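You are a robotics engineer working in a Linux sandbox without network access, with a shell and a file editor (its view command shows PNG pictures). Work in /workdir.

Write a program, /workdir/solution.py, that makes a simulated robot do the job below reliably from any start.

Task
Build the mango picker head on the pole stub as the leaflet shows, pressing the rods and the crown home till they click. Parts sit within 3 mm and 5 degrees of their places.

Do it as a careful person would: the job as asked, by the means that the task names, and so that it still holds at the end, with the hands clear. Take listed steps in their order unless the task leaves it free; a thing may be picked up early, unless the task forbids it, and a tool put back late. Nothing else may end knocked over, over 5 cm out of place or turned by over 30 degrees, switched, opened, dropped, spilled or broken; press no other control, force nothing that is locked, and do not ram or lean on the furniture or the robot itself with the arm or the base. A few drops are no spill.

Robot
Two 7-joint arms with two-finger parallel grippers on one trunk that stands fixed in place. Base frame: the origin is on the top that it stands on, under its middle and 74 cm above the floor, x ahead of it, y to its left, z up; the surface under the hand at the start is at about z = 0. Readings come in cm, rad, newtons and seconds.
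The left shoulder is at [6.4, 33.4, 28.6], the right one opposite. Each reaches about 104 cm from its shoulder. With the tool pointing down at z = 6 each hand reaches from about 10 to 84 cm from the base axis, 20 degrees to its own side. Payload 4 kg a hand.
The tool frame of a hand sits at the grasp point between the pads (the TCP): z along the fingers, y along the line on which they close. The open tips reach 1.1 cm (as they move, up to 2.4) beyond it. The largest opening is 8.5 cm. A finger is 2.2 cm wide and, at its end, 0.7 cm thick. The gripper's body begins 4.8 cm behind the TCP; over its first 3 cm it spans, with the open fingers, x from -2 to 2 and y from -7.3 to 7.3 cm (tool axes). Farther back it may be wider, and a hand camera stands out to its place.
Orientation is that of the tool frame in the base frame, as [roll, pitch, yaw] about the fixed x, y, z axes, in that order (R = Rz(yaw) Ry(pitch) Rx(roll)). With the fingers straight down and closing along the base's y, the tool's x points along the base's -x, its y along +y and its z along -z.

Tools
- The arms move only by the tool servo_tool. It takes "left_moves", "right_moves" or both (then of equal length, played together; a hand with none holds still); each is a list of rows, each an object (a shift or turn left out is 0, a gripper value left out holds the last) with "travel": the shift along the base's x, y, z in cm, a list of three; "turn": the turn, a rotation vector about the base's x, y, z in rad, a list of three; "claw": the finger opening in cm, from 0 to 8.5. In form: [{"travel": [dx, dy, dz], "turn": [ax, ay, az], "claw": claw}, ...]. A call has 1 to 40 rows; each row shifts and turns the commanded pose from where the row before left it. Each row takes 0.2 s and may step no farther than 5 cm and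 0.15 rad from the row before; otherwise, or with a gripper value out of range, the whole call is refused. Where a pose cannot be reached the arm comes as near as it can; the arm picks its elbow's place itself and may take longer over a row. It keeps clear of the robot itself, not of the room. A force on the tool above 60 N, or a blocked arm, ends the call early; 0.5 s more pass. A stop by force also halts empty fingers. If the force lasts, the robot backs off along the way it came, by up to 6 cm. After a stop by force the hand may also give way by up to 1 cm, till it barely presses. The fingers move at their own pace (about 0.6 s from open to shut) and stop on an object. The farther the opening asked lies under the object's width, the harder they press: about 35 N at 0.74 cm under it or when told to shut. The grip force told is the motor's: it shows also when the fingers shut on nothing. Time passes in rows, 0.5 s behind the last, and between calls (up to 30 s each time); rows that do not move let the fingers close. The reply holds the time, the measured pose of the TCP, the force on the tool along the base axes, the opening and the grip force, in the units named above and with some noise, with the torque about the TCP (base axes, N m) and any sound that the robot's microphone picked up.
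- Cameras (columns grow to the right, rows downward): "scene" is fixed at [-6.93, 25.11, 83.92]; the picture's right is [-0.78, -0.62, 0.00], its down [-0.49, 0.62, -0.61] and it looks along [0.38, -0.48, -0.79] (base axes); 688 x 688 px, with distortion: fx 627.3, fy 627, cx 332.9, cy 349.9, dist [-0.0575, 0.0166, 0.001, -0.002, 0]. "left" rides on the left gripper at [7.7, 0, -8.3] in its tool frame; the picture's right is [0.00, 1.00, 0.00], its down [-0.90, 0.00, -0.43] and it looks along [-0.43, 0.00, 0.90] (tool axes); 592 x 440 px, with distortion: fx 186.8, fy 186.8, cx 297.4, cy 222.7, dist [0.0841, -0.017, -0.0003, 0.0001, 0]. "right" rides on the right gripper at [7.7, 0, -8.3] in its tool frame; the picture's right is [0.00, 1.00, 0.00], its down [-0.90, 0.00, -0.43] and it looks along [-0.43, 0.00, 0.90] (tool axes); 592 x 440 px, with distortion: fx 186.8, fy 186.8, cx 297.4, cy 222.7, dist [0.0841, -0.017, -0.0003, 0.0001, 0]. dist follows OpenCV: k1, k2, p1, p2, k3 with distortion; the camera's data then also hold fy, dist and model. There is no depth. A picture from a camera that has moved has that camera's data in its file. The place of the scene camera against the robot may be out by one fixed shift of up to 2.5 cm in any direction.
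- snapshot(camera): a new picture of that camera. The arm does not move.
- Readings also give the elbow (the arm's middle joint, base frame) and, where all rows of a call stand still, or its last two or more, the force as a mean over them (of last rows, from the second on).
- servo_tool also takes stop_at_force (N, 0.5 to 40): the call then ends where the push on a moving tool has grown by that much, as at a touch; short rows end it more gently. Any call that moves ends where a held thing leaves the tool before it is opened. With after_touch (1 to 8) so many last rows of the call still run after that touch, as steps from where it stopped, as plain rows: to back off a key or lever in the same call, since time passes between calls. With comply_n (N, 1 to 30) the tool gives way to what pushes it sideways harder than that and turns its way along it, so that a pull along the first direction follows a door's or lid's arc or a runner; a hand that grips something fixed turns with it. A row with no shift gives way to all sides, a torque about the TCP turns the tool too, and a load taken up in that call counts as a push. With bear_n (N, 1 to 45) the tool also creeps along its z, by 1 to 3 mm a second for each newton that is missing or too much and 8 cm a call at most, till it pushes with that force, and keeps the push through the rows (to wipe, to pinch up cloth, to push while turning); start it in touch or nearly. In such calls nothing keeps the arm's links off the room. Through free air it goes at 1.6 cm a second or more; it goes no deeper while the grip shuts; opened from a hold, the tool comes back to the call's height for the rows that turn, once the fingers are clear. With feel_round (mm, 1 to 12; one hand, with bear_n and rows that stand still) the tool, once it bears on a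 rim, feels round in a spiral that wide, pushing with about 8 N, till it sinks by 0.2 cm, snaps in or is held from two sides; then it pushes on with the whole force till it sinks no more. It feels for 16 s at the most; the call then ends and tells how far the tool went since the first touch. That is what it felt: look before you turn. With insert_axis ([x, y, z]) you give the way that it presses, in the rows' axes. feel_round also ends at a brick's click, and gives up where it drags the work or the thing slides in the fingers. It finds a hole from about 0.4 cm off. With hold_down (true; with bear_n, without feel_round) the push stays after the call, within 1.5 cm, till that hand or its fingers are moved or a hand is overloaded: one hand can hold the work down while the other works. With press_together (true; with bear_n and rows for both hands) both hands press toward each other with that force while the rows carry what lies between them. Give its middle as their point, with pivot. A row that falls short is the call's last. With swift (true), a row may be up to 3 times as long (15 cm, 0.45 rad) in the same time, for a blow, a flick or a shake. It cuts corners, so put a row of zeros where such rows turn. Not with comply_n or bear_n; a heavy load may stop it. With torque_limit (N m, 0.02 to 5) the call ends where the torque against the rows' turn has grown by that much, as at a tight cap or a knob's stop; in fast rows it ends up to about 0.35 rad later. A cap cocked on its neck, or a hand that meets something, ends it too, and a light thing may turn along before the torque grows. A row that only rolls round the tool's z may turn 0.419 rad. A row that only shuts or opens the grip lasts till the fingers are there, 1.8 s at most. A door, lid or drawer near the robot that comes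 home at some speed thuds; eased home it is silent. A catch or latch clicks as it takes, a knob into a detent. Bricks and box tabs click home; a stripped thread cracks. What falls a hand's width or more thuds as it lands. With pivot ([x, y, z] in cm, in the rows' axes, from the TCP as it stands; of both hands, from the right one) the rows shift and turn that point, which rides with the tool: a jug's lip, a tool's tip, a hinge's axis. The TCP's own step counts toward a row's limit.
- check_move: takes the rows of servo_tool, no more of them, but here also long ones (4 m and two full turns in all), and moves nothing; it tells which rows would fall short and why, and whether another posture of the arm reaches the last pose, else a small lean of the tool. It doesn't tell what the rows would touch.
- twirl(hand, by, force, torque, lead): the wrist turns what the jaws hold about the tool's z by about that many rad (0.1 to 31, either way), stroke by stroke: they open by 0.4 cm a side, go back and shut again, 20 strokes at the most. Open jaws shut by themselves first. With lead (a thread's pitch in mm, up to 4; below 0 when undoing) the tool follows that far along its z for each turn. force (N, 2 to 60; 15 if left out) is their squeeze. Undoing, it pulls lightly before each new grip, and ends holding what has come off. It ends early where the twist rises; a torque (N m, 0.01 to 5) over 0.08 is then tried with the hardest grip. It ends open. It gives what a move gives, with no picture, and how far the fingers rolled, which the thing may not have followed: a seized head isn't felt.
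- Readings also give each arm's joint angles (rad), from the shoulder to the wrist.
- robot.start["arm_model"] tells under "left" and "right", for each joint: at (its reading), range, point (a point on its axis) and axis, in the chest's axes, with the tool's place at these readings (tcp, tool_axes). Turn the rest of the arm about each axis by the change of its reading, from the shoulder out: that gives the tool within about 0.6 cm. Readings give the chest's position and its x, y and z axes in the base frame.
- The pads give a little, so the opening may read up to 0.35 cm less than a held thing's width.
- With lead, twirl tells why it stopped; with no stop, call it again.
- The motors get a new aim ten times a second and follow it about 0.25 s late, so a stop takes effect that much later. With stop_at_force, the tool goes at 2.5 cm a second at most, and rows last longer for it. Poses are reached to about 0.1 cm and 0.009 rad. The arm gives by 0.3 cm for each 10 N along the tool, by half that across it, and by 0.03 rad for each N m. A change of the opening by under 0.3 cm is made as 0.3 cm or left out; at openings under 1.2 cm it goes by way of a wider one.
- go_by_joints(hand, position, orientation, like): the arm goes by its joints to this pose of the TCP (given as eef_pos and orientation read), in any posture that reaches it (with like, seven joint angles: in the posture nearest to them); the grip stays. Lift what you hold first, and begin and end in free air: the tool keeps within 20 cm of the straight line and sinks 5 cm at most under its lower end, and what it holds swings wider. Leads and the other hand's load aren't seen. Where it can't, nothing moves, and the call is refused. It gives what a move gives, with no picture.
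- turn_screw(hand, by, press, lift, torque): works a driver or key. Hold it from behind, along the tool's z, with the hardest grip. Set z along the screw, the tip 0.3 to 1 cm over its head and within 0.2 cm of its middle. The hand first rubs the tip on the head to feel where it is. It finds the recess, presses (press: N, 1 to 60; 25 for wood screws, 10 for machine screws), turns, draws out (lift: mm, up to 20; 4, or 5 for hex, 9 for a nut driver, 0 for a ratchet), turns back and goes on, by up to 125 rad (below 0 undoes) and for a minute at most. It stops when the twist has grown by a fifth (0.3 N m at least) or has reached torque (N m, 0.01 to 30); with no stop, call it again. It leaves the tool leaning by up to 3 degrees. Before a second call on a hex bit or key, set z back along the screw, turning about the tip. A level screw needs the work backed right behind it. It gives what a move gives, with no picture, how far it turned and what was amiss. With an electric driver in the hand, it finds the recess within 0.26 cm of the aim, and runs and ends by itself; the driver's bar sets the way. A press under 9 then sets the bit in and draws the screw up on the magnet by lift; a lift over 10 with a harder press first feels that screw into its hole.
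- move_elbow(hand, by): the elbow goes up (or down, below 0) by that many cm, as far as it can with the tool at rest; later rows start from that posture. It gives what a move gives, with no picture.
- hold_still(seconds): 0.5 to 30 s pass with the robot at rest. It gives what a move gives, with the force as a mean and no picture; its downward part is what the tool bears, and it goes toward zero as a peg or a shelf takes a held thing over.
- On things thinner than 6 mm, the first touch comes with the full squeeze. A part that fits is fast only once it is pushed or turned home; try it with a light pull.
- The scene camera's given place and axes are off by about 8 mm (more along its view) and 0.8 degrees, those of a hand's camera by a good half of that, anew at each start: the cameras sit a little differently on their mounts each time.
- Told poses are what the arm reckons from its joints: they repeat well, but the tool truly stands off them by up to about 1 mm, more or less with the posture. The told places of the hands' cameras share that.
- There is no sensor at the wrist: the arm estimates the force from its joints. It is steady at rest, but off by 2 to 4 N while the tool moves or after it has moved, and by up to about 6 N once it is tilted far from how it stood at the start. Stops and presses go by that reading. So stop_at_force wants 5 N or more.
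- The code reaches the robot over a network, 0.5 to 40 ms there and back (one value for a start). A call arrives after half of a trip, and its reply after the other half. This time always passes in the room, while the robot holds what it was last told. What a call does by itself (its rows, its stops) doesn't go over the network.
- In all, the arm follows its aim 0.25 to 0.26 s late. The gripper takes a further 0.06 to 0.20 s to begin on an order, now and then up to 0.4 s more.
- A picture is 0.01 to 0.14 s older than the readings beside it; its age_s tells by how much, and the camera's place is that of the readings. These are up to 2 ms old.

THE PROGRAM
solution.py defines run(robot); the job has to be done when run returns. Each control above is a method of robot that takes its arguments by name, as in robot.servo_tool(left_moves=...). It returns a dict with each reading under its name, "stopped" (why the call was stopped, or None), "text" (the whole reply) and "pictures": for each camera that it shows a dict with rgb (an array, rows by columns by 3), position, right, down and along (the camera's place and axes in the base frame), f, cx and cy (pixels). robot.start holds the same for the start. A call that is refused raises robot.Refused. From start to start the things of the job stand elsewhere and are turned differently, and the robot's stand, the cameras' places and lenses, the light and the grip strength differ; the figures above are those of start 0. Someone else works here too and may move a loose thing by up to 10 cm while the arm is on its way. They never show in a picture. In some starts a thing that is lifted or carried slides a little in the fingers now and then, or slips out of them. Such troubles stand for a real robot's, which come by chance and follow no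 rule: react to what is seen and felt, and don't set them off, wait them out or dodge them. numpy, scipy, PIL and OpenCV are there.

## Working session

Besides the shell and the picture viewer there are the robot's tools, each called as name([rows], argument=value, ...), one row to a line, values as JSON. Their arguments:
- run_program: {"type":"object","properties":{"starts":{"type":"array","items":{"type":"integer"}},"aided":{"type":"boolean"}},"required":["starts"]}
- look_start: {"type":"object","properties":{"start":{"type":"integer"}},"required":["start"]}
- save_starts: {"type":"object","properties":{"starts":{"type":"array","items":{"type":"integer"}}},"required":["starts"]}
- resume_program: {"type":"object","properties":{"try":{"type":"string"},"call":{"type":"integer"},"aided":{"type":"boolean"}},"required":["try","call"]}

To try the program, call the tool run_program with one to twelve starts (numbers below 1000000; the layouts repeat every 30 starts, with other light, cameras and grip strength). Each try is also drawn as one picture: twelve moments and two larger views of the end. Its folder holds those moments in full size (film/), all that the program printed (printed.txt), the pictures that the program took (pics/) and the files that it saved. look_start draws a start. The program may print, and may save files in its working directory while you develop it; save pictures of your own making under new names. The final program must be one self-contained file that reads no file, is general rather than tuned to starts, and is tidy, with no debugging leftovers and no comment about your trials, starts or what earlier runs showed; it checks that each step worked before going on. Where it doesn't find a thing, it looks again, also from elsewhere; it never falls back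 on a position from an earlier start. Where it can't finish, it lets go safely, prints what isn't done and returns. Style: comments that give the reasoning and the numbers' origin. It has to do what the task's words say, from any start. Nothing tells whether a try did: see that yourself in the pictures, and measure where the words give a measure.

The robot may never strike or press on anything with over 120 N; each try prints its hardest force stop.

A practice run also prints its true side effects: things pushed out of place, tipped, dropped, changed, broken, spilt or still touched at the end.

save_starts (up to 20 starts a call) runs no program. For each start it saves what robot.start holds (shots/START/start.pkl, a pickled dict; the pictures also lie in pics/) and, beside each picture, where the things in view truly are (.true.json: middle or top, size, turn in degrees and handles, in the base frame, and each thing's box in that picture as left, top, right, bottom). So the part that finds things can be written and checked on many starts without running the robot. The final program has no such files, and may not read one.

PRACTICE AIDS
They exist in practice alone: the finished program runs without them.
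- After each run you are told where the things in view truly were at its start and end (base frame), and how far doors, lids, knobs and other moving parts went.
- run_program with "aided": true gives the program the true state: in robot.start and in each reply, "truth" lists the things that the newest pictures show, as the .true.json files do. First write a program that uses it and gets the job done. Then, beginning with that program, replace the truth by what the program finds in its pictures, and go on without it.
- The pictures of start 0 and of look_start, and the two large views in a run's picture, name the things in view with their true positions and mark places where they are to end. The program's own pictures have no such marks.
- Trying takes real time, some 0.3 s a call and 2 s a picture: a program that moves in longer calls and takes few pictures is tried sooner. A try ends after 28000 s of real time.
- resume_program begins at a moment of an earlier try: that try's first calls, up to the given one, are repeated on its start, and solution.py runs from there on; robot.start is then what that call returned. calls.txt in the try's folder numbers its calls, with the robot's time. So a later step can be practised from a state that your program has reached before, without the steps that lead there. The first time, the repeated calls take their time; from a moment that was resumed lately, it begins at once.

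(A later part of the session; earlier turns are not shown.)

```bash
cd /workdir/dev; cat mk.sh; wc -l p1_shapes.py p2_vision.py p3_motion.py p4_task.py; cat p4_task.py
```

```text
#!/bin/bash
# mk.sh [final | extra.py]
cd /workdir/dev
if [ "$1" = final ]; then cat p1_shapes.py p2_vision.py p3_motion.py p4_task.py > ../solution.py
else cat p1_shapes.py p2_vision.py p3_motion.py p4_task.py p9_log.py $1 > ../solution.py; fi
python3 -c "exec(open('/workdir/solution.py').read())" && wc -l ../solution.py
  397 p1_shapes.py
  362 p2_vision.py
  195 p3_motion.py
  674 p4_task.py
 1628 total


# -------------------------------------------------------------------- task

@dataclass
class Hold:
    """How a part is taken and set in."""

    spot: tuple  # the point of the part that the pads take, 1 cm behind their tips
    width: float  # of the part there
    ajar: float  # the opening on the way to it
    shut: float  # the opening asked in the grip
    pitches: tuple  # leans of the hand against the part, to reach farther or to keep clear of things
    slack: tuple  # spreads of the part's shift and turn in the fingers, in tool axes
    depth: float  # how far it goes in from the first touch
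    touch: float  # the force that tells a rim from the friction of going in
    push: float  # the most that it is pressed with in the grip
    sag: float = 0  # how much lower it hangs if it swings round in the fingers
    under: bool = False  # whether the hand comes from the part's underside


CLICK_FORCE = 36  # push fits take up to 30 N, and the reading may be 4 N off
PITCHES = (0, -0.2, 0.2, -0.35, 0.35, -0.55, 0.55, -0.75, 0.75)
HOLDS = {
    HUB: Hold((0, 0, 5.55), PEG_WIDTH, 3.4, 0, PITCHES, (0.3, 0.15, 0.3, 0.01, 0.08, 0.05),
              SPIGOT_TOP - POLE_TOP, 9, 12),
    # The foam gives about 18 N for each cm that it is squeezed.
    CUSHION: Hold((0, 0, 2.3), CUSHION_WIDTH, 7.6, 4.7, (*PITCHES, -1.0), (0.3, 0.15, 0.3, 0, 0, 0),
                  PEG_TOP - DISC_TOP, 14, 16),
    ROD: Hold((0, 0, 9.0), ROD_WIDTH, 2.4, 0, (*PITCHES, 1.0, 1.25, 1.5, -1.0, -1.25, -1.5),
              (0.15, 0.15, 0.3, 0.004, 0.03, 0), SOCKET_TOP - DISC_TOP, 9, CLICK_FORCE),
    # The ring is wider than the jaws, so one finger is taken, with the camera over the crown's middle.
    CROWN: Hold((4.7, 0, 3.3), 0.75, 2.4, 0, (*PITCHES[:6], -0.75), (0.3, 0.15, 0.3, 0.02, 0.08, 0.03),
                CROWN_DEPTH, 9, 8, sag=7.5),
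}
# A part that has fallen upside down is taken with the hand leaning as far as the table lets it;
# a crown on its side is taken from outside by its highest finger.
UNDERSIDES = {HUB: replace(HOLDS[HUB], spot=(0, 0, 1), width=SLEEVE_WIDTH, ajar=5.4, pitches=(0.9, -1.1), under=True),
              CUSHION: replace(HOLDS[CUSHION], spot=(0, 0, 0.8), pitches=(0.85, -1.05), under=True),
              CROWN: replace(HOLDS[CROWN], spot=(4.5, 0, 5), pitches=(-2.2, -1.9, -1.5, -1.1, -0.7), under=True)}
STEPS = [(HUB, Z * POLE_TOP), (CUSHION, Z * DISC_TOP), *((ROD, foot) for foot in ring(PITCH_RADIUS, 6, DISC_TOP)),
         (CROWN, Z * (DISC_TOP + ROD_LENGTH - CROWN_DEPTH))]  # each part and its foot's place on the stub or the hub
GIVE = 0.03  # cm that the arm gives for each N along the tool
LOOKOUT = 32  # at this height the fingers pass over the leaflet and over the finished head
QUARTERS = grid((25, 60), (-22, 22), (0,))  # 25 cm round these covers all that the arms reach
TRIES = 8


def turns(part):
    """The turns of a part about its axis that leave it as it is; every 15 degrees for a round one."""
    return [upright((0, 0, 0), yaw) for yaw in np.arange(0, 2 * PI - 1e-6, part.period or PI / 12)]


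def lies_flat(thing):
    return thing.part is ROD and thing.pose.lean > 1.35


def holds(thing):
    """The ways to take a thing: as it is set in and, if it has toppled, also by its underside."""
    toppled = thing.part in UNDERSIDES and thing.pose.lean > 0.9
    return [HOLDS[thing.part], UNDERSIDES[thing.part]] if toppled else [HOLDS[thing.part]]


def grips(thing, hold, pitch):
    """The tool's poses, in the thing's frame, for taking it."""
    R = rot(X * PI * hold.under) @ down(0, pitch)
    grip = Pose(hold.spot - R[:, 2] * (tip_reach(hold.width) - 1), R)
    if lies_flat(thing):  # its x points down; the pads, 2.2 wide, get only 0.3 under its middle
        grip = upright(-X * (abs(np.sin(pitch)) + 1.1 * np.cos(pitch) - 0.3), PI * (pitch < 0)) @ grip
        return [grip, grip.shifted(-2 * Z)]
    return [turn @ grip for turn in turns(CROWN if thing.part is CROWN else ROD)]


def backed(part, tool):
    """The pose from which the tool goes straight in for a grip: the tips are 2.5 cm short of the part's top."""
    return tool.shifted(-tool.axis * (part.height - HOLDS[part].spot[2] + 3.5 + 4 * norm(tool.axis[:2])))


class Job:
    def __init__(self, robot):
        self.arms = [Arm(robot, "right"), Arm(robot, "left")]
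        self.arm = None  # the arm at work; the other is parked
        self.scene = []  # all that stands on the table, as last seen
        self.stock = {}  # the rods that stand in the block, each with its hole
        self.stubs = {}  # the stub's pose as each arm reckons it; they differ by a mm or two
        self.head = None  # the hub on the stub, with all that has been set in
        self.work = None  # the thing that the step at hand is about
        self.hold = None  # how it is taken
        self.held = None  # its pose in the tool frame while it is in the fingers
        self.homes = {}  # for each part, where it was last taken from its stand, and the tool's pose then
        self.goal = None  # of the last way travelled
        self.shunned = []  # goals after which this step went wrong

    # -- what stands where

    def first(self, part):
        return next((thing for thing in self.scene if thing.part is part), None)

    def things(self, *but):
        return [thing for thing in self.scene if thing not in but]

    def note(self, thing, pose):
        """Keeps a new pose, turned as like the last as the symmetry allows; a leaning round thing has its x downhill."""
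        part = thing.part
        turn = (pose.inv() @ thing.pose).yaw if thing.pose else 0
        if part.period:
            turn -= wrap(turn, part.period)
        elif norm(pose.axis[:2]) > 0.1:
            turn = np.arctan2(-pose.R[2, 1], -pose.R[2, 0])
        thing.pose = pose @ upright((0, 0, 0), turn)
        if thing not in self.scene:
            self.scene.insert(0, thing)
        if part is BLOCK:
            for rod, hole in self.stock.items():
                rod.pose = thing.pose @ Pose(hole)

    def seat(self, place):
        """The pose where a part is to end; place is its foot on the hub, or on the stub for the hub itself."""
        return (self.head.pose if self.head else self.stubs[self.arm]) @ Pose(place)

    def clicks(self):
        return sum(arm.clicks for arm in self.arms)

    # -- moving

    def room(self, arm, tool, opening, things, load=None):
        """The least gap to the robot itself, and the gaps to the table and the things."""
        hand = placed(tool, hand_balls(opening))
        if load is not None:
            hand = np.r_[hand, load]
        body = np.r_[hand, arm.links(tool)]
        other = self.arms[1 - self.arms.index(arm)]
        own = min(gap(hand, arm.column), gap(body, np.r_[MAST, other.column, other.parked]))
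        heights = [body[:, 2]] + [thing.distance(body[:, :3]) for thing in things]
        return own, (np.array(heights) - body[:, 3]).min(1)

    def effort(self, arm, tool, opening, things, rise=0.0):
        """How awkward a pose is, also when raised: 0 is easy, infinite is out of reach or too tight."""
        strain = max(arm.strain(tool), arm.strain(tool.shifted(Z * rise)))
        outward = arm.sign * (tool.p - HAND * tool.axis)[1] - max(arm.sign * tool.p[1], abs(arm.shoulder[1]))
        if strain >= 1 or outward > 8:  # beside the robot there may be a wall
            return np.inf
        own, gaps = self.room(arm, tool, opening, things)
        if own < 0 or gaps.min() < 0.05:
            return np.inf
        shunned = sum(distance < 12 and angle < 0.3 for distance, angle in (apart(tool, old) for old in self.shunned))
        return (4 * strain ** 2 + 2 * np.exp(-own / 2) + 3 * np.exp(-gaps / 0.7).sum() + shunned
                + 0.1 * apart(tool, arm.pose)[1])

    def easiest(self, arm, tools, opening, things, rise=0.0):
        """The effort and the index of the easiest of the tool's poses."""
        efforts = [self.effort(arm, tool, opening, things, rise) for tool in tools]
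        return min(efforts), int(np.argmin(efforts))

    def use(self, arm):
        """Parks the arm at work, high up, and brings this one down over the table."""
        if arm is not self.arm:
            if self.arm:
                self.travel(self.arm.ready)
                self.arm.jump(self.arm.park)
            self.arm = arm
        if norm(arm.pose.p - arm.park.p) < 5:
            arm.jump(arm.ready)

    def load(self, tool):
        """The held thing as balls, with those where it would hang if it swung round."""
        if not self.held:
            return None
        carried = placed(tool @ self.held, self.work.part.balls)
        hanging = carried.copy()
        hanging[:, 2] = np.maximum(carried[:, 2] - HOLDS[self.work.part].sag, np.minimum(carried[:, 2], 3.1))
        return np.r_[carried, hanging, (carried + hanging) / 2]

    def way_to(self, goal):
        """Up, over and down to the goal, 2 cm clear of everything; a load is carried no higher than that needs."""
        arm = self.arm
        stations = arm.arc(goal)
        floor = min(arm.pose.p[2], goal.p[2])
        if not self.held:
            floor = max(floor, 17)  # an empty hand passes over any loose part, wherever that has been put

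        def lowest(pose):
            for z in np.arange(floor, 46, 1.5):
                tool = pose.shifted(Z * (z - pose.p[2]))
                own, gaps = self.room(arm, tool, arm.opening, self.scene, self.load(tool))
                if own > 0 and gaps.min() > 2:
                    return z
            raise Cramped("there is no free way for the arm")

        need = np.array([arm.pose.p[2], *map(lowest, stations), goal.p[2]])
        need[1:-1] = np.maximum(need[1:-1], np.maximum(np.r_[0, need[1:-2]], np.r_[need[2:-1], 0]))
        heights = np.minimum(np.maximum.accumulate(need), np.maximum.accumulate(need[::-1])[::-1])[1:-1]
        return [*(pose.shifted(Z * (z - pose.p[2])) for pose, z in zip(stations, heights)), goal]

    def travel(self, goal):
        """Goes to the goal. The arm picks its elbow's place itself, and may have to be brought back into shape."""
        arm, self.goal = self.arm, goal
        way, step = [arm.aim], 2.6 if self.held else 4
        try:
            way += self.way_to(goal)
            arm.follow(*way[1:], step=step)
        except Cramped:
            arm.unwind(way)
            arm.follow(*self.way_to(goal), step=step)

    def stand_over(self, point, opening, yaws):
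        """Brings the empty hand to the point, fingers down, at the easiest yaw; the other hand if need be."""
        tools = [Pose(point, down(yaw)) for yaw in yaws]
        for arm in sorted(self.arms, key=lambda arm: arm is not self.arm):
            effort, best = self.easiest(arm, tools, opening, self.scene, 5)
            if effort < np.inf:
                self.use(arm)
                arm.claw(opening)
                return self.travel(tools[best])
        raise Trouble("no hand gets over the head")

    def circle(self, spot, radius, heights, pitches=(0, 0, 0, 0)):
        """Takes the camera round a spot at about that radius, and yields a view from each side that it reaches."""
        arm = self.arm
        x, y, _ = spot - arm.shoulder
        for roll, height, pitch in zip((-2.1, -0.7, 0.7, 2.1), heights, pitches):
            out = 7.7 + 8 * pitch - radius  # the camera sits 7.7 beside the TCP and 8.3 behind it
            tools = [Pose(spot * (1, 1, 0) + out * heading(yaw) + height * Z, down(yaw, pitch))
                     for yaw in np.arctan2(y, x) + PI - arm.sign * roll + np.array([0, -0.3, 0.3])]
            effort, best = self.easiest(arm, tools, arm.opening, self.scene)
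            if effort < np.inf:
                self.travel(tools[best])
                yield arm.look()

    # -- finding

    def survey(self):
        """Finds everything from above, and calibrates each hand camera on the stub."""
        for arm in self.arms:
            arm.rise_to(38)
        for arm in self.arms:
            arm.jump(arm.park)
        right, left = self.arms
        self.use(right)
        views = [right.look()]
        self.travel(Pose((36, 4, 40), down(PI / 2)))
        views.append(right.look())
        self.discover(STUB, views)
        leaflet = find(LEAFLET, views, (45, 0), 50, self.scene)
        if leaflet:
            self.note(Thing(LEAFLET, None), leaflet)
        self.calibrate(right)
        self.use(left)
        views.append(left.look())
        self.calibrate(left)
        block = self.discover(BLOCK, views)
        self.stock = {Thing(ROD, block.pose @ Pose(hole)): hole for hole in BLOCK_HOLES}
        self.scene += self.stock
        for part in (HUB, CROWN, CUSHION):
            self.discover(part, views)

    def discover(self, part, views):
        """Finds a part anywhere on the table: in these views, or else by looking closer."""
        thing, pose = Thing(part, None), find(part, views, (45, 0), 50, self.scene)
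        if pose:
            self.note(thing, pose)
        else:
            self.search(thing)
        return thing

    def search(self, thing):
        """Looks for a thing round where it was last, and then in each quarter of the table."""
        part, hints = thing.part, [thing.pose] if thing.pose else []
        last = thing.middle if thing.pose else np.array([40.0, 0, 0])
        self.arm.rise_to(LOOKOUT)
        for spot in [last, *sorted(QUARTERS, key=lambda quarter: norm(quarter - last))]:
            centre = np.clip(spot, (28, -25, LOOKOUT), (50, 25, LOOKOUT))  # where the wrist can roll all the way round
            self.use(min(self.arms, key=lambda arm: norm(centre - arm.shoulder) - 25 * (arm is self.arm)))
            views = list(self.circle(centre, 12, [LOOKOUT] * 4))
            if not views:
                continue
            self.refresh(views, thing)
            others = self.things(thing, *(self.stock if part is BLOCK else ()))
            if part in HOLDS:
                decoys = [make_stand(), *(other for other in others if other.part is LEAFLET)]  # it shows the parts
                for view, decoy in itertools.product(views, decoys):
                    view.ignore(decoy)
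                pose = find_fallen(part, views, spot, 25, others + decoys[:1], hints)
            else:
                pose = find(part, views, spot, 25, others)
            if pose:
                if thing in self.stock and norm(pose.p - thing.pose.p) > 1:
                    del self.stock[thing]
                return self.note(thing, pose)
        raise Trouble(f"the {part.name} is nowhere to be seen")
< truncated lines 303-397 >
...g in self.stock) + [thing]
                         if not self.track(sought, views)), None)
            if lost:
                self.search(lost)
            tool = thing.pose @ grip
            distance, angle = apart(tool, planned)
            if lost or distance > 1.5 or angle > 0.3 or not self.free_way(arm, thing, self.hold, tool):
                planned = None
                continue
            arm.follow(backed(thing.part, tool))
            if last and norm(tool.p - last.p) < 0.2:
                return tool
            last = tool
        raise Trouble(f"the {thing.part.name} does not keep still")

    def gripping(self):
        return self.hold.shut + 0.2 < self.arm.opening < self.hold.width + 0.3

    def take(self, thing, seat):
        """Picks the thing up, and lifts it free."""
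        tool = self.approach(thing, seat)
        arm, part, hold = self.arm, thing.part, self.hold
        free = not arm.feel(tool.p + 0.3 * Z * lies_flat(thing) - arm.aim.p, force=8, step=0.3)
        if free and lies_flat(thing):  # the pads shut 1 mm over what the rod lies on
            arm.feel(-0.8 * Z, force=6, step=0.1)
            arm.rise(0.1)
        if free:
            arm.claw(hold.shut)
        if not (free and self.gripping()):
            arm.claw(hold.ajar)
            arm.follow(backed(part, tool))
            raise Trouble(f"the fingers did not get hold of the {part.name}")
        if thing in self.stock or abs(thing.pose.p[2]) + thing.pose.lean < 0.02:
            self.homes[part] = upright(thing.pose.p, thing.pose.yaw), arm.pose
        if part is CUSHION:  # it is squashed along the line on which the fingers close
            x, y, _ = arm.pose.R[:, 1] @ thing.pose.R
            thing.pose = thing.pose @ upright((0, 0, 0), np.arctan2(-x, y))
        self.held = arm.pose.inv() @ thing.pose
        self.scene.remove(thing)
        self.stock.pop(thing, None)
        arm.rise(4.5 if part is ROD and thing.pose.lean < 0.2 else 2)
        for _ in range(12 if self.head else 0):  # from under the hub's disc there is no way up
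            load = placed(self.head.pose.inv() @ arm.pose @ self.held, part.balls)
            if not np.any((load[:, 2] < DISC_TOP) & (norm(load[:, :2]) - load[:, 3] < HUB.radius + 0.3)):
                break
            arm.follow(arm.aim.shifted(unit((arm.pose.p - self.head.pose.p) * (1, 1, 0))))

    # -- setting in

    def measure_held(self, view):
        """Measures the thing in the fingers, where it may have slid, and tells whether it is found there."""
        part = self.work.part
        thing = Thing(make_cushion(self.arm.opening) if part is CUSHION else part, view.tool @ self.held)
        pose, quality = fit(thing, [view], HOLDS[part].slack, WIDE, axes=view.tool.R, pivot=view.tool(Z))
        if quality >= SURE:
            self.held = view.tool.inv() @ pose
        return quality >= SURE

    def measure_head(self, view, *more):
        """The head in this arm's own reckoning; the hex leaves it 3 degrees of play either way."""
        if self.head:
            self.head.pose = upright(self.stubs[self.arm].p + POLE_TOP * Z, self.head.pose.yaw)
            pose, quality = fit(self.head, [view], (0.15, 0.15, 0.1, 0.004, 0.004, 0.04), WIDE[2:],
                                [*self.things(self.head), *more])
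            if quality < SURE:
                raise Trouble("the hub is not where it was put")
            self.head.pose = pose

    def short(self, place):
        """How far the held thing still stands above its seat."""
        return (self.arm.pose @ self.held).p[2] - self.seat(place).p[2]

    def set_in(self, place):
        """Brings the held thing over its place, lines it up by eye and lowers it in."""
        arm, part, clicks = self.arm, self.work.part, self.clicks()
        hold = HOLDS[part]

        def tool(turn, above):
            return (self.seat(place) @ turn @ self.held.inv()).shifted(Z * above)

        effort, best = self.easiest(arm, [tool(turn, 0) for turn in turns(part)], hold.width + 1, self.scene,
                                    hold.depth + 2 + hold.sag)
        if effort == np.inf:
            raise Trouble(f"the {part.name}'s place cannot be reached")
        turn = turns(part)[best]
        self.travel(tool(turn, hold.depth + 1.8 + hold.sag))
        for _ in range(5):
            view = arm.look()
            if not self.measure_held(view):
                raise Trouble(f"the {part.name} is not in the fingers as it was taken")
            self.measure_head(view, Thing(part, view.tool @ self.held))
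            distance, angle = apart(tool(turn, hold.depth + 1.4), arm.pose)
            arm.follow(tool(turn, hold.depth + 1.4))
            if distance < 0.6 and angle < 0.04:
                break
        if arm.feel(-Z * (hold.depth + 1.2), hold.touch, step=0.1) and self.short(place) > hold.depth - 0.5:
            arm.play([{"travel": [0, 0, 0]}], bear_n=hold.touch + 3, feel_round=3, insert_axis=[0, 0, -1])
        # A rod may also seem to stand high because it has slid down in the fingers; then a short push clicks it.
        entered = self.short(place) < hold.depth - 0.5
        if self.clicks() == clicks and (entered or part is ROD):
            self.press(max(self.short(place), 0) + 0.5 if entered else 0.3, hold.push)
        if self.clicks() == clicks and not entered:
            raise Trouble(f"the {part.name} does not go into its place")
        if part is CROWN:
            self.centre_head()
        self.let_go(self.seat(place).shifted(Z * max(self.short(place), 0)))

    def press(self, way, force):
        """Pushes down by up to way cm and force N, no farther than to a click, and eases off."""
        arm = self.arm
        clicks, bottom = arm.clicks, arm.pose.p[2] - way
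        for _ in range(int((way + GIVE * force) / 0.2) + 3):
            if arm.clicks > clicks or arm.force[2] > force - 3 or arm.pose.p[2] < bottom:
                break
            if arm.move([arm.aim.shifted(-0.2 * Z)], 0.1):
                break
        arm.move([Pose(np.r_[arm.aim.p[:2], arm.pose.p[2]], arm.aim.R)], 0.5)

    def centre_head(self):
        """Turns the head, by the crown, to the middle of the play that the hex leaves it."""
        stub = self.stubs[self.arm]
        turn = Z * wrap(stub.yaw - self.head.pose.yaw, SIXTH)
        self.arm.move([self.arm.aim.turned(turn, stub.p)], 0.1, stop_at_force=8)
        self.head.pose = self.head.pose.turned(turn, stub.p)

    def let_go(self, pose):
        """Opens the fingers and lifts them clear of the thing, which should now stand at that pose."""
        part, self.held = self.work.part, None
        self.note(self.work, pose)
        self.arm.claw(self.hold.width + 1.2)
        self.arm.rise(part.height - self.hold.spot[2] + 3.5)

    def in_place(self, thing, place):
        """Whether the thing has entered its place, so that a straight push would take it home."""
        offset = thing.pose.p - self.seat(place).p
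        return norm(offset[:2]) < 0.7 and -0.5 < offset[2] < HOLDS[thing.part].depth - 0.5 and thing.pose.lean < 0.3

    def see_home(self, thing, place, clicks):
        """Checks by eye and ear that the thing is home, and presses it with the finger tips while it is not."""
        part = thing.part
        for presses in range(3):
            if presses:
                self.press_on(thing, place)
            view = self.arm.look()
            self.measure_head(view)
            pose, quality = fit(thing, [view], (0.1, 0.1, 0.3, 0.02, 0.02, 0.03), WIDE[2:], self.things(thing),
                                pivot=thing.pose.p)
            if quality < SURE:
                raise Trouble(f"the {part.name} is not at its place")
            self.note(thing, pose)
            offset = pose.p - self.seat(place).p
            # One picture tells a height to 2 mm; after a click or a firm press it only has to bear that out.
            clicked = self.clicks() > clicks
            level = offset[2] < (0.45 if clicked or presses else 0.25) and norm(offset[:2]) < 0.3 and pose.lean < 0.07
            if level and (clicked or part in (HUB, CUSHION)):
                return
        raise Trouble(f"the {part.name} does not go home")

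    def press_on(self, thing, place):
        """Presses a thing home with the shut finger tips, or the crown with the open ones on both sides of its ring."""
        part, seat = thing.part, self.seat(place)
        opening, top = (8.5, 1.8) if part is CROWN else (0, part.height)
        above = max(thing.pose.p[2] - seat.p[2], 0) + part.radius * np.sin(thing.pose.lean) + 0.8
        middle = seat.p if part is CROWN else thing.pose(Z * part.height)
        point = np.r_[middle[:2], seat.p[2] + part.height + above + tip_reach(opening)]
        self.stand_over(point, opening, seat.yaw + SIXTH * np.arange(6))  # between the crown's fingers
        if top < part.height and self.arm.feel(-Z * (part.height - top), force=8, step=0.3):
            self.arm.follow(self.goal)
            raise Trouble("the fingers met something on the way down to the crown's ring")
        self.press(above + 0.4, CLICK_FORCE if part is CROWN else HOLDS[part].push)
        thing.pose = seat.shifted(Z * max(self.arm.pose.p[2] - tip_reach(opening) - top - seat.p[2], 0))
        self.arm.rise(part.height - top + 2.5)

    # -- putting mishaps right

    def lay_over(self):
        """Lays a thing that was taken from its underside on its rim, on a free spot, and tells whether there was one.

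        Leaning the hand as far as the table lets it turns the thing past its dead point, so that it drops upright.
        """
        arm, part, hold = self.arm, self.work.part, self.hold
        pitch = np.clip(np.arctan2(-self.held.R[0, 2], -self.held.R[2, 2]), -1.05, 0.85)
        hand = Pose(R=down(0, pitch))
        points = (hand @ self.held)(part.points)
        hand = hand.shifted(-np.r_[points.mean(0)[:2], points[:, 2].min() - 0.5])
        tools = [upright(spot, yaw) @ hand for spot in grid(range(21, 56, 4), range(-28, 29, 4), (0,))
                 if all(thing.distance(spot[None] + Z / 2)[0] > part.radius + 2 for thing in self.scene)
                 for yaw in np.arange(12) * PI / 6]
        # It may stay on its rim, and then has to be taken with the hand leaning the other way.
        efforts = [self.effort(arm, tool, hold.ajar, self.scene, 8)
                   + min(self.effort(arm, Pose(tool.p, down(hand_yaw(tool), -pitch)), hold.ajar, self.scene, 13), 10)
                   for tool in tools]
        if min(efforts, default=np.inf) == np.inf:
            return False
        self.travel(tools[np.argmin(efforts)].shifted(2.5 * Z))
        arm.feel(-3.1 * Z, force=8, step=0.2)
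        self.note(self.work, arm.pose @ self.held)
        self.held = None
        arm.claw(hold.ajar)
        arm.move([arm.aim.shifted(-9 * arm.aim.axis)], 0.5)  # slowly, for its rim rides on the fingers
        return True

    def put_back(self):
        """Sets the held thing down where it was taken from."""
        if self.hold.under and self.lay_over():
            return
        arm, part = self.arm, self.work.part
        hold, (home, taken_at) = self.hold, self.homes[part]
        if hold.sag and not self.measure_held(arm.look()):
            # Its weight swings it down by up to 1.3 rad; set down as if halfway, it comes to stand from any angle.
            self.held = self.held.turned(-Y * 0.6, Z * (tip_reach(hold.width) - 1))
        tools = [home @ turn @ self.held.inv() for turn in turns(part)]
        effort, best = self.easiest(arm, tools, hold.width + 1, self.scene, hold.sag + 4)
        self.travel((tools[best] if effort < np.inf else taken_at).shifted(Z * (hold.sag + 4)))
        arm.feel(-Z * (hold.sag + 4.3), force=8, step=0.2)
        self.let_go(home)

    def recover(self, keep):
        """Frees the hand after a mishap and finds the thing anew; with keep, one still in the fingers stays there."""
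        arm, hold = self.arm, self.hold
        if self.held and self.gripping():
            arm.rise_to(arm.pose.p[2] + hold.depth + 1)
            if keep:
                return
            self.put_back()
        elif self.held:
            self.work.pose, self.held = arm.pose @ self.held, None
            arm.claw(hold.width + 1.2)
        self.search(self.work)

    def fit_part(self, part, place):
        """One step of the leaflet; after a mishap it is taken up again from where things are then."""
        clicks, pressed, kept = self.clicks(), False, False
        self.work, self.hold, self.shunned = self.first(part), HOLDS[part], []
        for tries in range(TRIES):
            try:
                if tries:
                    kept = not (kept or self.hold.under) and bool(self.held) and self.gripping()
                    self.recover(keep=kept)
                # What is fast on the hub must not be pulled at, for the hub would come off with it.
                fast = part is CUSHION or self.clicks() > clicks
                if not self.held and self.in_place(self.work, place) and (fast or not pressed):
                    top = self.work.pose(Z * part.height)
                    self.stand_over(top + Z * (tip_reach(2) + 2.5), 2, SIXTH * np.arange(6))
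                else:
                    if not self.held:
                        self.work = self.first(part)
                        self.take(self.work, self.seat(place))
                    if self.hold.under:
                        raise Trouble(f"the {part.name} has to be turned over first")
                    self.set_in(place)
                pressed = True
                self.see_home(self.work, place, clicks)
                break
            except Trouble as trouble:
                print(f"Mishap with the {part.name}: {trouble}")
                self.shunned.append(self.goal)
        else:
            raise Trouble(f"the {part.name} could not be fitted in {TRIES} tries")
        self.scene.remove(self.work)
        if self.head:
            self.head.part.add(part, place)
        else:
            self.head = Thing(make_hub(), self.seat(place))
            self.scene.append(self.head)

    def withdraw(self):
        """Puts down what is still held, and takes the hand up and away."""
        if self.held and self.gripping():
            self.put_back()
        if self.arm:
            self.held = None
            self.arm.rise_to(LOOKOUT)
            self.travel(self.arm.ready)


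def run(robot):
    job, steps = Job(robot), list(STEPS)
    try:
        job.survey()
        while steps:
            job.fit_part(*steps[0])
            steps.pop(0)
        print("The picker head is built; the six rods and the crown clicked.")
    except Trouble as trouble:
        print(f"Stopped: {trouble}. Not fitted:", ", ".join(part.name for part, _ in steps))
    try:
        job.withdraw()
    except Trouble as trouble:
        print("The hand could not be taken away:", trouble)
```

```bash
cd /workdir/dev; sed -n 300,400p p4_task.py; cat x_inj.py
```

```text
                pose, quality = fit(stub, [view], (1, 1, 0.6, 0.01, 0.01, 0.05), (11, *WIDE), others)
                if quality < 0.5:
                    pose = find(STUB, [view], stub.pose.p, 4, others, spread=(1, 1, 0.6, 0.01, 0.01, 0.2))
                if pose:
                    matches.append(Match(view, Thing(STUB, pose), 1.5, others))
                    pose, quality = calibrate(arm.camera, matches, stub.pose, others)
                    self.note(stub, pose)
            if len(matches) >= 3 and quality > 0.35:
                self.stubs[arm] = stub.pose
                return
        raise Trouble(f"the {arm.side} camera could not be calibrated on the stub")

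    def track(self, thing, views, doubt=0.5):
        """Measures a loose thing near where it was last seen, and tells whether it is there.

        Someone may have moved it by 10 cm: with less than doubt of its outline in place it is looked for that far.
        """
        others = self.things(thing)
        if thing in self.stock:  # the holes leave a rod room to lean by 3 degrees
            pose, quality = fit(thing, views, (0.05, 0.05, 0, 0.02, 0.02, 0), WIDE[2:], others, pivot=thing.pose.p)
        else:
            pose, quality = fit(thing, views, ON_TABLE, WIDE, others)
        if quality < doubt and thing.part is not ROD and thing.pose.lean < 0.01 and abs(thing.pose.p[2]) < 0.01:
            pose = find(thing.part, views, thing.pose.p, 13, [other for other in others if other.part is not ROD])
        elif quality < SURE:
            pose = None
        if pose:
            self.note(thing, pose)
        return bool(pose)

    def refresh(self, views, but):
        """Follows the other loose things that these views show well."""
        for thing in self.things(but):
            if thing.part in (HUB, CUSHION, CROWN, BLOCK) and norm(thing.middle - views[0].tool.p) < 42:
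                near = [view for view in views if Match(view, thing, 1.5, self.things(thing)).visible.mean() > 0.4]
                if near:
                    self.track(thing, near, SURE)

    # -- taking

    def free_way(self, arm, thing, hold, tool):
        """Whether the hand can come down, and then go in along its fingers, for that grip."""
        start = backed(thing.part, tool)
        way = [tool, Pose((tool.p + start.p) / 2, tool.R), *(start.shifted(Z * z) for z in range(0, 12, 2))]
        return all(self.effort(arm, pose, hold.ajar, self.things(thing)) < np.inf for pose in way)

    def choose(self, thing, seat):
        """The arm and the grip with which both ends of the move are easiest; it also settles the hold."""
        part, around = thing.part, self.things(thing)
        poses = part.either_way(thing.pose) if lies_flat(thing) else [thing.pose]
        ways = [(hold, pitch) for hold in holds(thing) for pitch in hold.pitches]
        least, best = np.inf, None
        for (hold, pitch), pose, arm in itertools.product(ways, poses, self.arms):
            extra = 5 * (2 * PI - abs(pitch) if hold.under else abs(pitch)) + (arm is not self.arm)
            if extra >= least:
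                continue
            choices = grips(thing, hold, pitch)
            efforts = np.array([self.effort(arm, pose @ grip, hold.ajar, around, 13) for grip in choices]) + extra
            for k in np.argsort(efforts):
                if efforts[k] < least and self.free_way(arm, thing, hold, pose @ choices[k]):
                    total = efforts[k]
                    if not hold.under:
                        ends = [seat @ turn @ choices[k] for turn in turns(part)]
                        total += self.easiest(arm, ends, hold.width + 1, around, hold.depth + 2 + hold.sag)[0]
                    if total < least:
                        least, best = total, (arm, hold, choices[k], pose)
                    break
        if not best:
            self.scene.append(self.scene.pop(self.scene.index(thing)))  # other rods may be what is in the way
            raise Trouble(f"the {part.name} cannot be reached")
        arm, self.hold, grip, thing.pose = best
        return arm, grip

    def approach(self, thing, seat):
        """Keeps the hand before the thing till two looks in a row show it at one place; returns the grip's pose."""
        planned = last = None
        for _ in range(10):
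            if not planned:
                arm, grip = self.choose(thing, seat)
                planned, last = thing.pose @ grip, None
                self.use(arm)
                arm.claw(self.hold.ajar)
                self.travel(backed(thing.part, planned))
            views = [arm.look()]
            self.refresh(views, thing)
            lost = next((sought for sought in [self.first(BLOCK)] * (thing in self.stock) + [thing]
                         if not self.track(sought, views)), None)
            if lost:
                self.search(lost)
            tool = thing.pose @ grip
            distance, angle = apart(tool, planned)
            if lost or distance > 1.5 or angle > 0.3 or not self.free_way(arm, thing, self.hold, tool):
                planned = None
                continue
            arm.follow(backed(thing.part, tool))
            if last and norm(tool.p - last.p) < 0.2:
                return tool
            last = tool
        raise Trouble(f"the {thing.part.name} does not keep still")

    def gripping(self):

_DROP.update(hub=(0.7, 1, 20), cushion=(0.7, 1, 20), rod=(0.45, 2, 24), crown=(0.5, 1, 32))
```

```bash
cd /workdir/dev; cat p3_motion.py; cat p9_log.py
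```

```text
# ------------------------------------------------------------------ motion

class Trouble(Exception):
    """Something went other than planned; the step has to be looked at anew."""


class Cramped(Trouble):
    """The arm cannot go on from the posture that it is in."""


FELL_SHORT = "the arm is at the end of its joints' range"


def down(yaw, pitch=0.0):
    """Fingers down, camera toward -x at yaw 0; pitch swings the fingers away from the camera."""
    return rot(Z * yaw) @ rot(-Y * pitch) @ np.diag([-1.0, 1.0, -1.0])


def hand_yaw(tool):
    return Pose(R=tool.R @ down(0)).yaw


def hand_balls(opening):
    """The hand in the tool frame: the pads to size, all behind them up to 1 cm too large."""
    tip, half = tip_reach(opening), opening / 2
    finger = np.vstack([balls((-0.7, half + 0.4, tip - z), (0.7, half + 0.4, tip - z), 0.45) for z in (0.45, 1.3)]
                       + [balls((0, half + 0.5, tip - 2.2), (0, half + 0.8, tip - 3.6), 1.2),
                          balls((0, half + 1.6, tip - 5.4), (0, max(half, 2.5) + 1, -8.5), 2)])
    return np.vstack([finger, finger * (1, -1, 1, 1), balls((0, 0, -10), (0, 0, -HAND), 5.2),
                      balls((-4.7, 0, -9.5), (7.5, 0, -9.5), 3.2), balls((6, -2.5, -16), (6, 2.5, -16), 3.5)])


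UPPER_ARM, FOREARM, HAND = 42.1, 31.45, 30.95  # from the arm model
# The camera mast between the arms, as the hand cameras show it: foot, plate and pole.
MAST = np.vstack([balls((0, 0, 0), (0, 0, 5), 5.4), balls((-9, 0, 9.5), (6, 0, 9.5), 3.4),
                  balls((0, 0, 11), (-17, 0, 70), 3)])


def make_stand():
    """The mast's foot and the arms' columns, whose grey edges are not to be taken for a part."""
    shape = Shape()
    shape.prism(corners(10, 6.5) - 2 * X, 0, 13)
    for y in (-33, 33):
        shape.cylinder((6, y, 0), (6, y, 34), 7.5)
    return Thing(shape, Pose())


class Arm:
    """One arm: its last readings, its postures and its plain moves."""

    def __init__(self, robot, side):
        self.robot, self.side = robot, side
        self.sign = 1 if side == "left" else -1
        self.shoulder = np.array([6, 33 * self.sign, 28.55])
        self.column = balls(self.shoulder * (1, 1, 0), self.shoulder, 6)
        self.ready = Pose((36, 16 * self.sign, 40), down(-self.sign * PI / 2))  # over the table, looking across it
        self.park = Pose((55, 27 * self.sign, 75), rot(-Y * 1.05) @ down(PI))  # high enough for the other to pass
        self.parked = np.r_[self.links(self.park), placed(self.park, hand_balls(8.5))]
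        self.camera = Camera()
        self.clicks = 0
        self.read(robot.start)
        self.aim = self.pose  # the commanded pose, from which the next rows count

    def read(self, reply):
        orientation = Rotation.from_euler("xyz", reply[f"{self.side}_orientation"])
        self.pose = Pose(reply[f"{self.side}_eef_pos"], orientation.as_matrix())
        self.force = np.array(reply[f"{self.side}_contact_force"])
        self.opening = reply[f"{self.side}_grip_width"]
        heard = str(reply.get("heard"))
        self.clicks += heard.count("snap") + heard.count("click")
        if "out of reach" in reply.get("text", ""):  # a row that falls short is the call's last
            return reply.get("stopped") or FELL_SHORT
        return reply.get("stopped")

    def posture(self, tool):
        """Joint angles with the elbow straight above the line from shoulder to wrist."""
        reach = tool.p - HAND * tool.axis - self.shoulder
        span, azimuth = norm(reach), np.arctan2(reach[1], reach[0])
        cosines = ((UPPER_ARM ** 2 + span ** 2 - FOREARM ** 2) / (2 * UPPER_ARM * span),
                   (span ** 2 - UPPER_ARM ** 2 - FOREARM ** 2) / (2 * UPPER_ARM * FOREARM))
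        opened, elbow = np.arccos(np.clip(cosines, -1, 1))
        lift = np.arccos(reach[2] / span) - opened
        M = rot(-Y * (lift + elbow)) @ rot(-Z * azimuth) @ tool.R @ rot(Z * PI)
        return np.array([-self.sign * azimuth, lift, 0, elbow, self.sign * np.arctan2(M[1, 2], M[0, 2]),
                         np.arccos(np.clip(M[2, 2], -1, 1)), self.sign * np.arctan2(M[2, 1], -M[2, 0])])

    def strain(self, tool):
        """0 for an easy posture, 1 where a joint is a little short of its limit."""
        elbow, swivel, wrist, roll = np.abs(self.posture(tool)[3:])
        return max(0, (0.9 - elbow) / 0.7, (elbow - 2.2) / 0.3, (swivel - 1) / 1.5, (wrist - 1.7) / 0.3,
                   (roll - 1.8) / 1.05)

    def links(self, tool):
        azimuth, lift = self.posture(tool)[:2] * (-self.sign, 1)
        elbow = self.shoulder + UPPER_ARM * (np.sin(lift) * heading(azimuth) + np.cos(lift) * Z)
        return np.r_[balls(self.shoulder, elbow, 6), balls(elbow, tool.p - HAND * tool.axis, 5.5)]

    def arc(self, goal):
        """Poses from here to the goal round the shoulder, the wrist rolling the way that its range allows."""
        def polar(tool):
            x, y, _ = tool.p - self.shoulder
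            azimuth, yaw = np.arctan2(y, x), hand_yaw(tool)
            rolled = azimuth + PI - self.sign * self.posture(tool)[6]
            return np.r_[np.hypot(x, y), azimuth, tool.p[2], rolled + wrap(yaw - rolled), rotvec(down(yaw).T @ tool.R)]

        def way(*knots):
            for a, b in zip(knots, knots[1:]):
                count = max(np.hypot(b[0] - a[0], (b[1] - a[1]) * max(a[0], b[0])) / 2.5, norm(b[3:] - a[3:]) / 0.14)
                for s in np.linspace(a, b, int(count) + 1, endpoint=False):
                    yield Pose(self.shoulder * (1, 1, 0) + s[0] * heading(s[1]) + s[2] * Z, down(s[3]) @ rot(s[4:]))
            yield goal

        # The wrist cannot bend far back toward the shoulder, so a leaning hand may have to stand up on the way.
        start, end = polar(self.pose), polar(goal)
        ways = [list(way(start, *((start + share * (end - start)) * (1, 1, 1, 1, 0, 0, 0) for share in shares), end))
                for shares in ((), (0.25, 0.75), (0.05, 0.95))]
        return min(ways, key=lambda poses: max(1, *(self.strain(pose.shifted(5 * Z)) for pose in poses[1:])))

    def call(self, control, **arguments):
        try:
            return self.read(control(**arguments))
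        except self.robot.Refused as refusal:
            raise Trouble(f"a move was refused: {refusal}") from None

    def play(self, rows, **options):
        """Plays the rows and returns why they were stopped, if they were."""
        for k in range(0, len(rows), 40):
            stopped = self.call(self.robot.servo_tool, **{f"{self.side}_moves": rows[k:k + 40]}, **options)
            if stopped:
                self.aim = self.pose
                return stopped
        return None

    def move(self, path, step, **options):
        rows = []
        for pose in path:
            shift, turn = pose.p - self.aim.p, rotvec(pose.R @ self.aim.R.T)
            count = int(max(norm(shift) / step, norm(turn) / 0.145) + 0.999) or 1
            rows += [{"travel": (shift / count).tolist(), "turn": (turn / count).tolist()}] * count
            self.aim = pose
        return self.play(rows, **options)

    def follow(self, *path, step=1.5):
        """Moves through free air along the poses, and ends within the joints' steps of about 1 mm."""
        for _ in range(3):
            stopped = self.move(path, step)
            if stopped:
                raise (Cramped if stopped == FELL_SHORT else Trouble)(stopped)
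            miss = path[-1].inv() @ self.pose
            if norm(miss.p) < 0.16 and norm(rotvec(miss.R)) < 0.012:
                return
            self.aim, path = self.pose, path[-1:]
        if norm(miss.p) > 1:
            raise Trouble(f"the {self.side} arm does not get to its goal")

    def rise(self, by):
        self.follow(Pose(np.r_[self.aim.p[:2], self.pose.p[2] + by], self.aim.R))

    def rise_to(self, z):
        """Goes up to that height, or as far as the arm can."""
        if self.pose.p[2] < z:
            self.move([Pose(np.r_[self.aim.p[:2], z], self.aim.R)], 1.5)

    def feel(self, shift, force, step):
        """Shifts the tool step by step, and tells whether a touch of that force ended it."""
        stopped = self.move([self.aim.shifted(shift)], step, stop_at_force=force)
        if stopped and "as much as was asked" not in stopped:
            raise Trouble(stopped)
        return bool(stopped)

    def claw(self, opening):
        self.play([{"claw": float(np.clip(opening, 0, 8.5))}])

    def jump(self, tool):
        """Goes by the joints, which also brings the arm into the posture that the planning assumes."""
        stopped = self.call(self.robot.go_by_joints, hand=self.side, position=tool.p.tolist(),
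                            orientation=Rotation.from_matrix(tool.R).as_euler("xyz").tolist(),
                            like=self.posture(tool).tolist())
        self.aim = self.pose
        if stopped:
            raise Trouble(stopped)

    def unwind(self, way):
        """Backs off along the way it came, to free the joints, and starts afresh from high over the table."""
        reached = np.argmin([np.dot(apart(pose, self.pose), (1, 20)) for pose in way])
        self.move(way[reached::-1][:10], 2.6)
        self.rise_to(self.ready.p[2])
        if self.pose.p[2] > 24:
            self.jump(self.ready)

    def look(self):
        picture = self.robot.snapshot(camera=self.side)["pictures"][self.side]
        return View(picture, self.camera, self.pose, self.opening)


# ---- development logging only
import functools, sys, time
_S = {"truth": None, "t": 0, "n": 0, "pic": 0}
def _f(a, n=2): return np.round(np.asarray(a, float), n).tolist()
def _pose(p): return f"{_f(p.p)} yaw {np.degrees(p.yaw):.1f} lean {np.degrees(p.lean):.1f}" if p is not None else "None"
_NAMES = {"hub": "picker hub", "cushion": "fruit cushion", "crown": "finger crown", "rod": "basket rod", "rod block": "rod block", "leaflet": "leaflet"}
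def _true(part, pose):
    c = pose(Z * part.height / 2)
    ts = [t for t in _S["truth"] or [] if t["name"] == _NAMES.get(part.name)]
    if not ts: return ""
    t = min(ts, key=lambda t: norm(np.array(t["centre"]) - c))
    return f" | err {_f(c - t['centre'])} dyaw {wrap(np.degrees(pose.yaw) - t['yaw'], np.degrees(part.period) or 1e-9):.1f} tilt {t['tilt']} z {t['foot_top_z']}"
_DROP = {}   # part name -> (chance, most)
_S.update(job=None, held=None, left=None, drops={})
def _inject(k):
    job = _S["job"]
    if not job or not job.held: _S["held"] = None; return False
    part = job.work.part; name = part.name
    if not _S["held"]:
        _S["held"] = True
        chance, most, rows = _DROP.get(name, (0, 0, 2))
        _S["left"] = int(_S["rng"].integers(_S.get("first", 1), rows)) if _S["rng"].random() < chance and _S["drops"].get(name, 0) < most and not _S.get("stray") else None
        _S["stray"] = False
    key = job.arm.side + "_moves"; rows = k[key]
    if _S["left"] is None or "claw" in rows[0]: return False
    if len(k) > 1: _S["left"] = 0
    if _S["left"] >= len(rows): _S["left"] -= len(rows); return False
    n = min(_S["left"], 28); _S["left"] = None; _S["drops"][name] = _S["drops"].get(name, 0) + 1
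    hold = HOLDS[part]; wide = max(job.arm.opening, hold.width) + 0.7
    k.pop("stop_at_force", None)
    k[key] = rows[:n] + [dict(r, claw=wide) for r in (rows + [{}] * 3)[n:n + 3]] + [{}] * 3 + [{"claw": hold.shut}]
    print(f"!! INJECT drop of {name} at row {n}/{len(rows)} #{_S['n']}"); _S["stray"] = True
    return True
_init = Job.__init__
def _new_init(self, robot):
    _init(self, robot); _S["job"] = self
    _S["rng"] = np.random.default_rng(int(robot.start["pictures"]["scene"]["rgb"].sum()))
Job.__init__ = _new_init
def _tell(name):
    for t in _S["truth"] or []:
        if t["name"] == _NAMES.get(name) and (name != "rod" or abs(t["centre"][2] - 6.3) > 0.15): print("  TRUTH", name, t["centre"], "yaw", t["yaw"], "tilt", t["tilt"], t["foot_top_z"])
class _Spy:
    def __init__(s, robot): s.r = robot; s.start = robot.start; s.Refused = robot.Refused
    def __getattr__(s, name):
        def call(**k):
            dropped = name == "servo_tool" and _inject(k)
            r = getattr(s.r, name)(**k); _S["n"] += 1
            if dropped: r["stopped"] = "INJECTED: the held thing left the tool"
            if "truth" in r: _S["truth"] = r["truth"]
            if name == "snapshot":
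                _S["pic"] += 1; return r
            side = k.get("hand") or ("left" if "left_moves" in k else "right")
            if f"{side}_eef_pos" in r:
                rows = k.get(f"{side}_moves", [])
                opts = {a: b for a, b in k.items() if a in ("stop_at_force", "bear_n", "feel_round")}
                if rows and "claw" in rows[-1]: opts["claw"] = rows[-1]["claw"]
                ex = {a: b for a, b in r.items() if not a.startswith(("left_", "right_", "chest", "stopped in", "left j", "right j")) and a not in ("text", "pictures", "truth", "t", "stopped")}
                q = r[f"{side}_joint angles"]
                print(f"   #{_S['n']} t{r['t']:.0f} {side[0]} {name[:5]} {len(rows)} {opts or ''} p{r[side + '_eef_pos']} F{r[side + '_contact_force']} w{r[side + '_grip_width']}/{r[side + '_finger_force']} el{r[side + '_elbow']} q3 {q[2]:.2f} q7 {q[6]:.2f} {ex or ''} {('STOP ' + r['stopped'][:110]) if r['stopped'] else ''}")
            return r
        return call
_fit, _find, _look, _cal = fit, find, Arm.look, calibrate
_depth = [0]
def fit(thing, views, *a, **k):
    pose, q = _fit(thing, views, *a, **k)
    if not _depth[0]: print(f"  fit {thing.part.name} q{q:.2f} {_pose(pose)} moved {_f(pose.p - thing.pose.p)}{_true(thing.part, pose)}")
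    return pose, q
def find(part, views, *a, **k):
    _depth[0] += 1
    try: pose = _find(part, views, *a, **k)
    finally: _depth[0] -= 1
    print(f"  find {part.name} in {len(views)}: {_pose(pose)}{_true(part, pose) if pose else ''}")
    return pose
_fallen = find_fallen
def find_fallen(part, views, *a, **k):
    global fit
    keep, seen = fit, []
    def fit(thing, *a, **k):
        pose, q = _fit(thing, *a, **k); seen.append((round(q, 2), _f(pose(Z * part.height / 2), 1), round(np.degrees(pose.lean)))); return pose, q
    t = time.process_time()
    try: pose = _fallen(part, views, *a, **k)
    finally: fit = keep
    print(f"  fallen {part.name} in {len(views)} {time.process_time() - t:.1f}s: {_pose(pose)}{_true(part, pose) if pose else ''}\n    cands {len(seen)} {sorted(seen)[::-1][:6]}")
    _tell(part.name)
    print(f"found {part.name}: {pose and (_f(pose(Z * part.height / 2), 1), round(np.degrees(pose.lean)))} {_true(part, pose)[:60] if pose else ''}")
    return pose
def calibrate(camera, *a):
    pose, q = _cal(camera, *a); print(f"  cal q{q:.2f} {_pose(pose)} mount {_f(camera.mount[:3])} {_f(camera.mount[3:] * 1000, 1)}"); return pose, q
def _logged_look(self):
    v = _look(self); print(f"  PIC {_S['pic']} #{_S['n']} {self.side} w {self.opening} mount {_f(self.camera.mount, 4)} tool {_f(self.pose.p)} {_f(rotvec(self.pose.R), 4)}"); return v
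Arm.look = _logged_look
def _wrap(name):
    f = getattr(Job, name)
    @functools.wraps(f)
    def g(self, *a, **k):
        print(f"> {name} {' '.join(getattr(x, 'name', None) or getattr(getattr(x, 'part', None), 'name', '') for x in a)} #{_S['n']}")
        try: r = f(self, *a, **k)
        except Trouble as e:
            if not getattr(e, "told", 0): print(f"  TROUBLE in {name}: {e}"); e.told = 1
            raise
        if name == "choose": print("  chose", r[0].side, "pitch", round(float(np.arccos(min(1, -r[1].R[2, 2]))), 2))
        elif r is not None and not isinstance(r, (Thing, Pose)): print(f"< {name} {r}")
        return r
    setattr(Job, name, g)
for _n in vars(Job).copy():
    if _n in ("survey", "search", "calibrate", "choose", "take", "set_in", "press", "let_go", "put_back", "lay_over", "withdraw", "refresh") or _n.startswith(("press_", "see_", "recover", "fit_")): _wrap(_n)
_run = run
def run(robot):
    import io, contextlib, traceback
    buf = io.StringIO(); t0 = time.process_time()
    with contextlib.redirect_stdout(buf):
        try: _run(_Spy(robot))
        except BaseException: print("!! CRASH", traceback.format_exc())
    open("log.txt", "w").write(buf.getvalue())
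    for line in buf.getvalue().splitlines():
        if line.startswith("!!") or not line.startswith((" ", ">", "<")): print(line[:130])
    print(f"calls {_S['n']} pics {_S['pic']} cpu {time.process_time() - t0:.0f}")
```

```bash
cd /workdir/dev; ./mk.sh x_inj.py
```

```text
1749 ../solution.py
```

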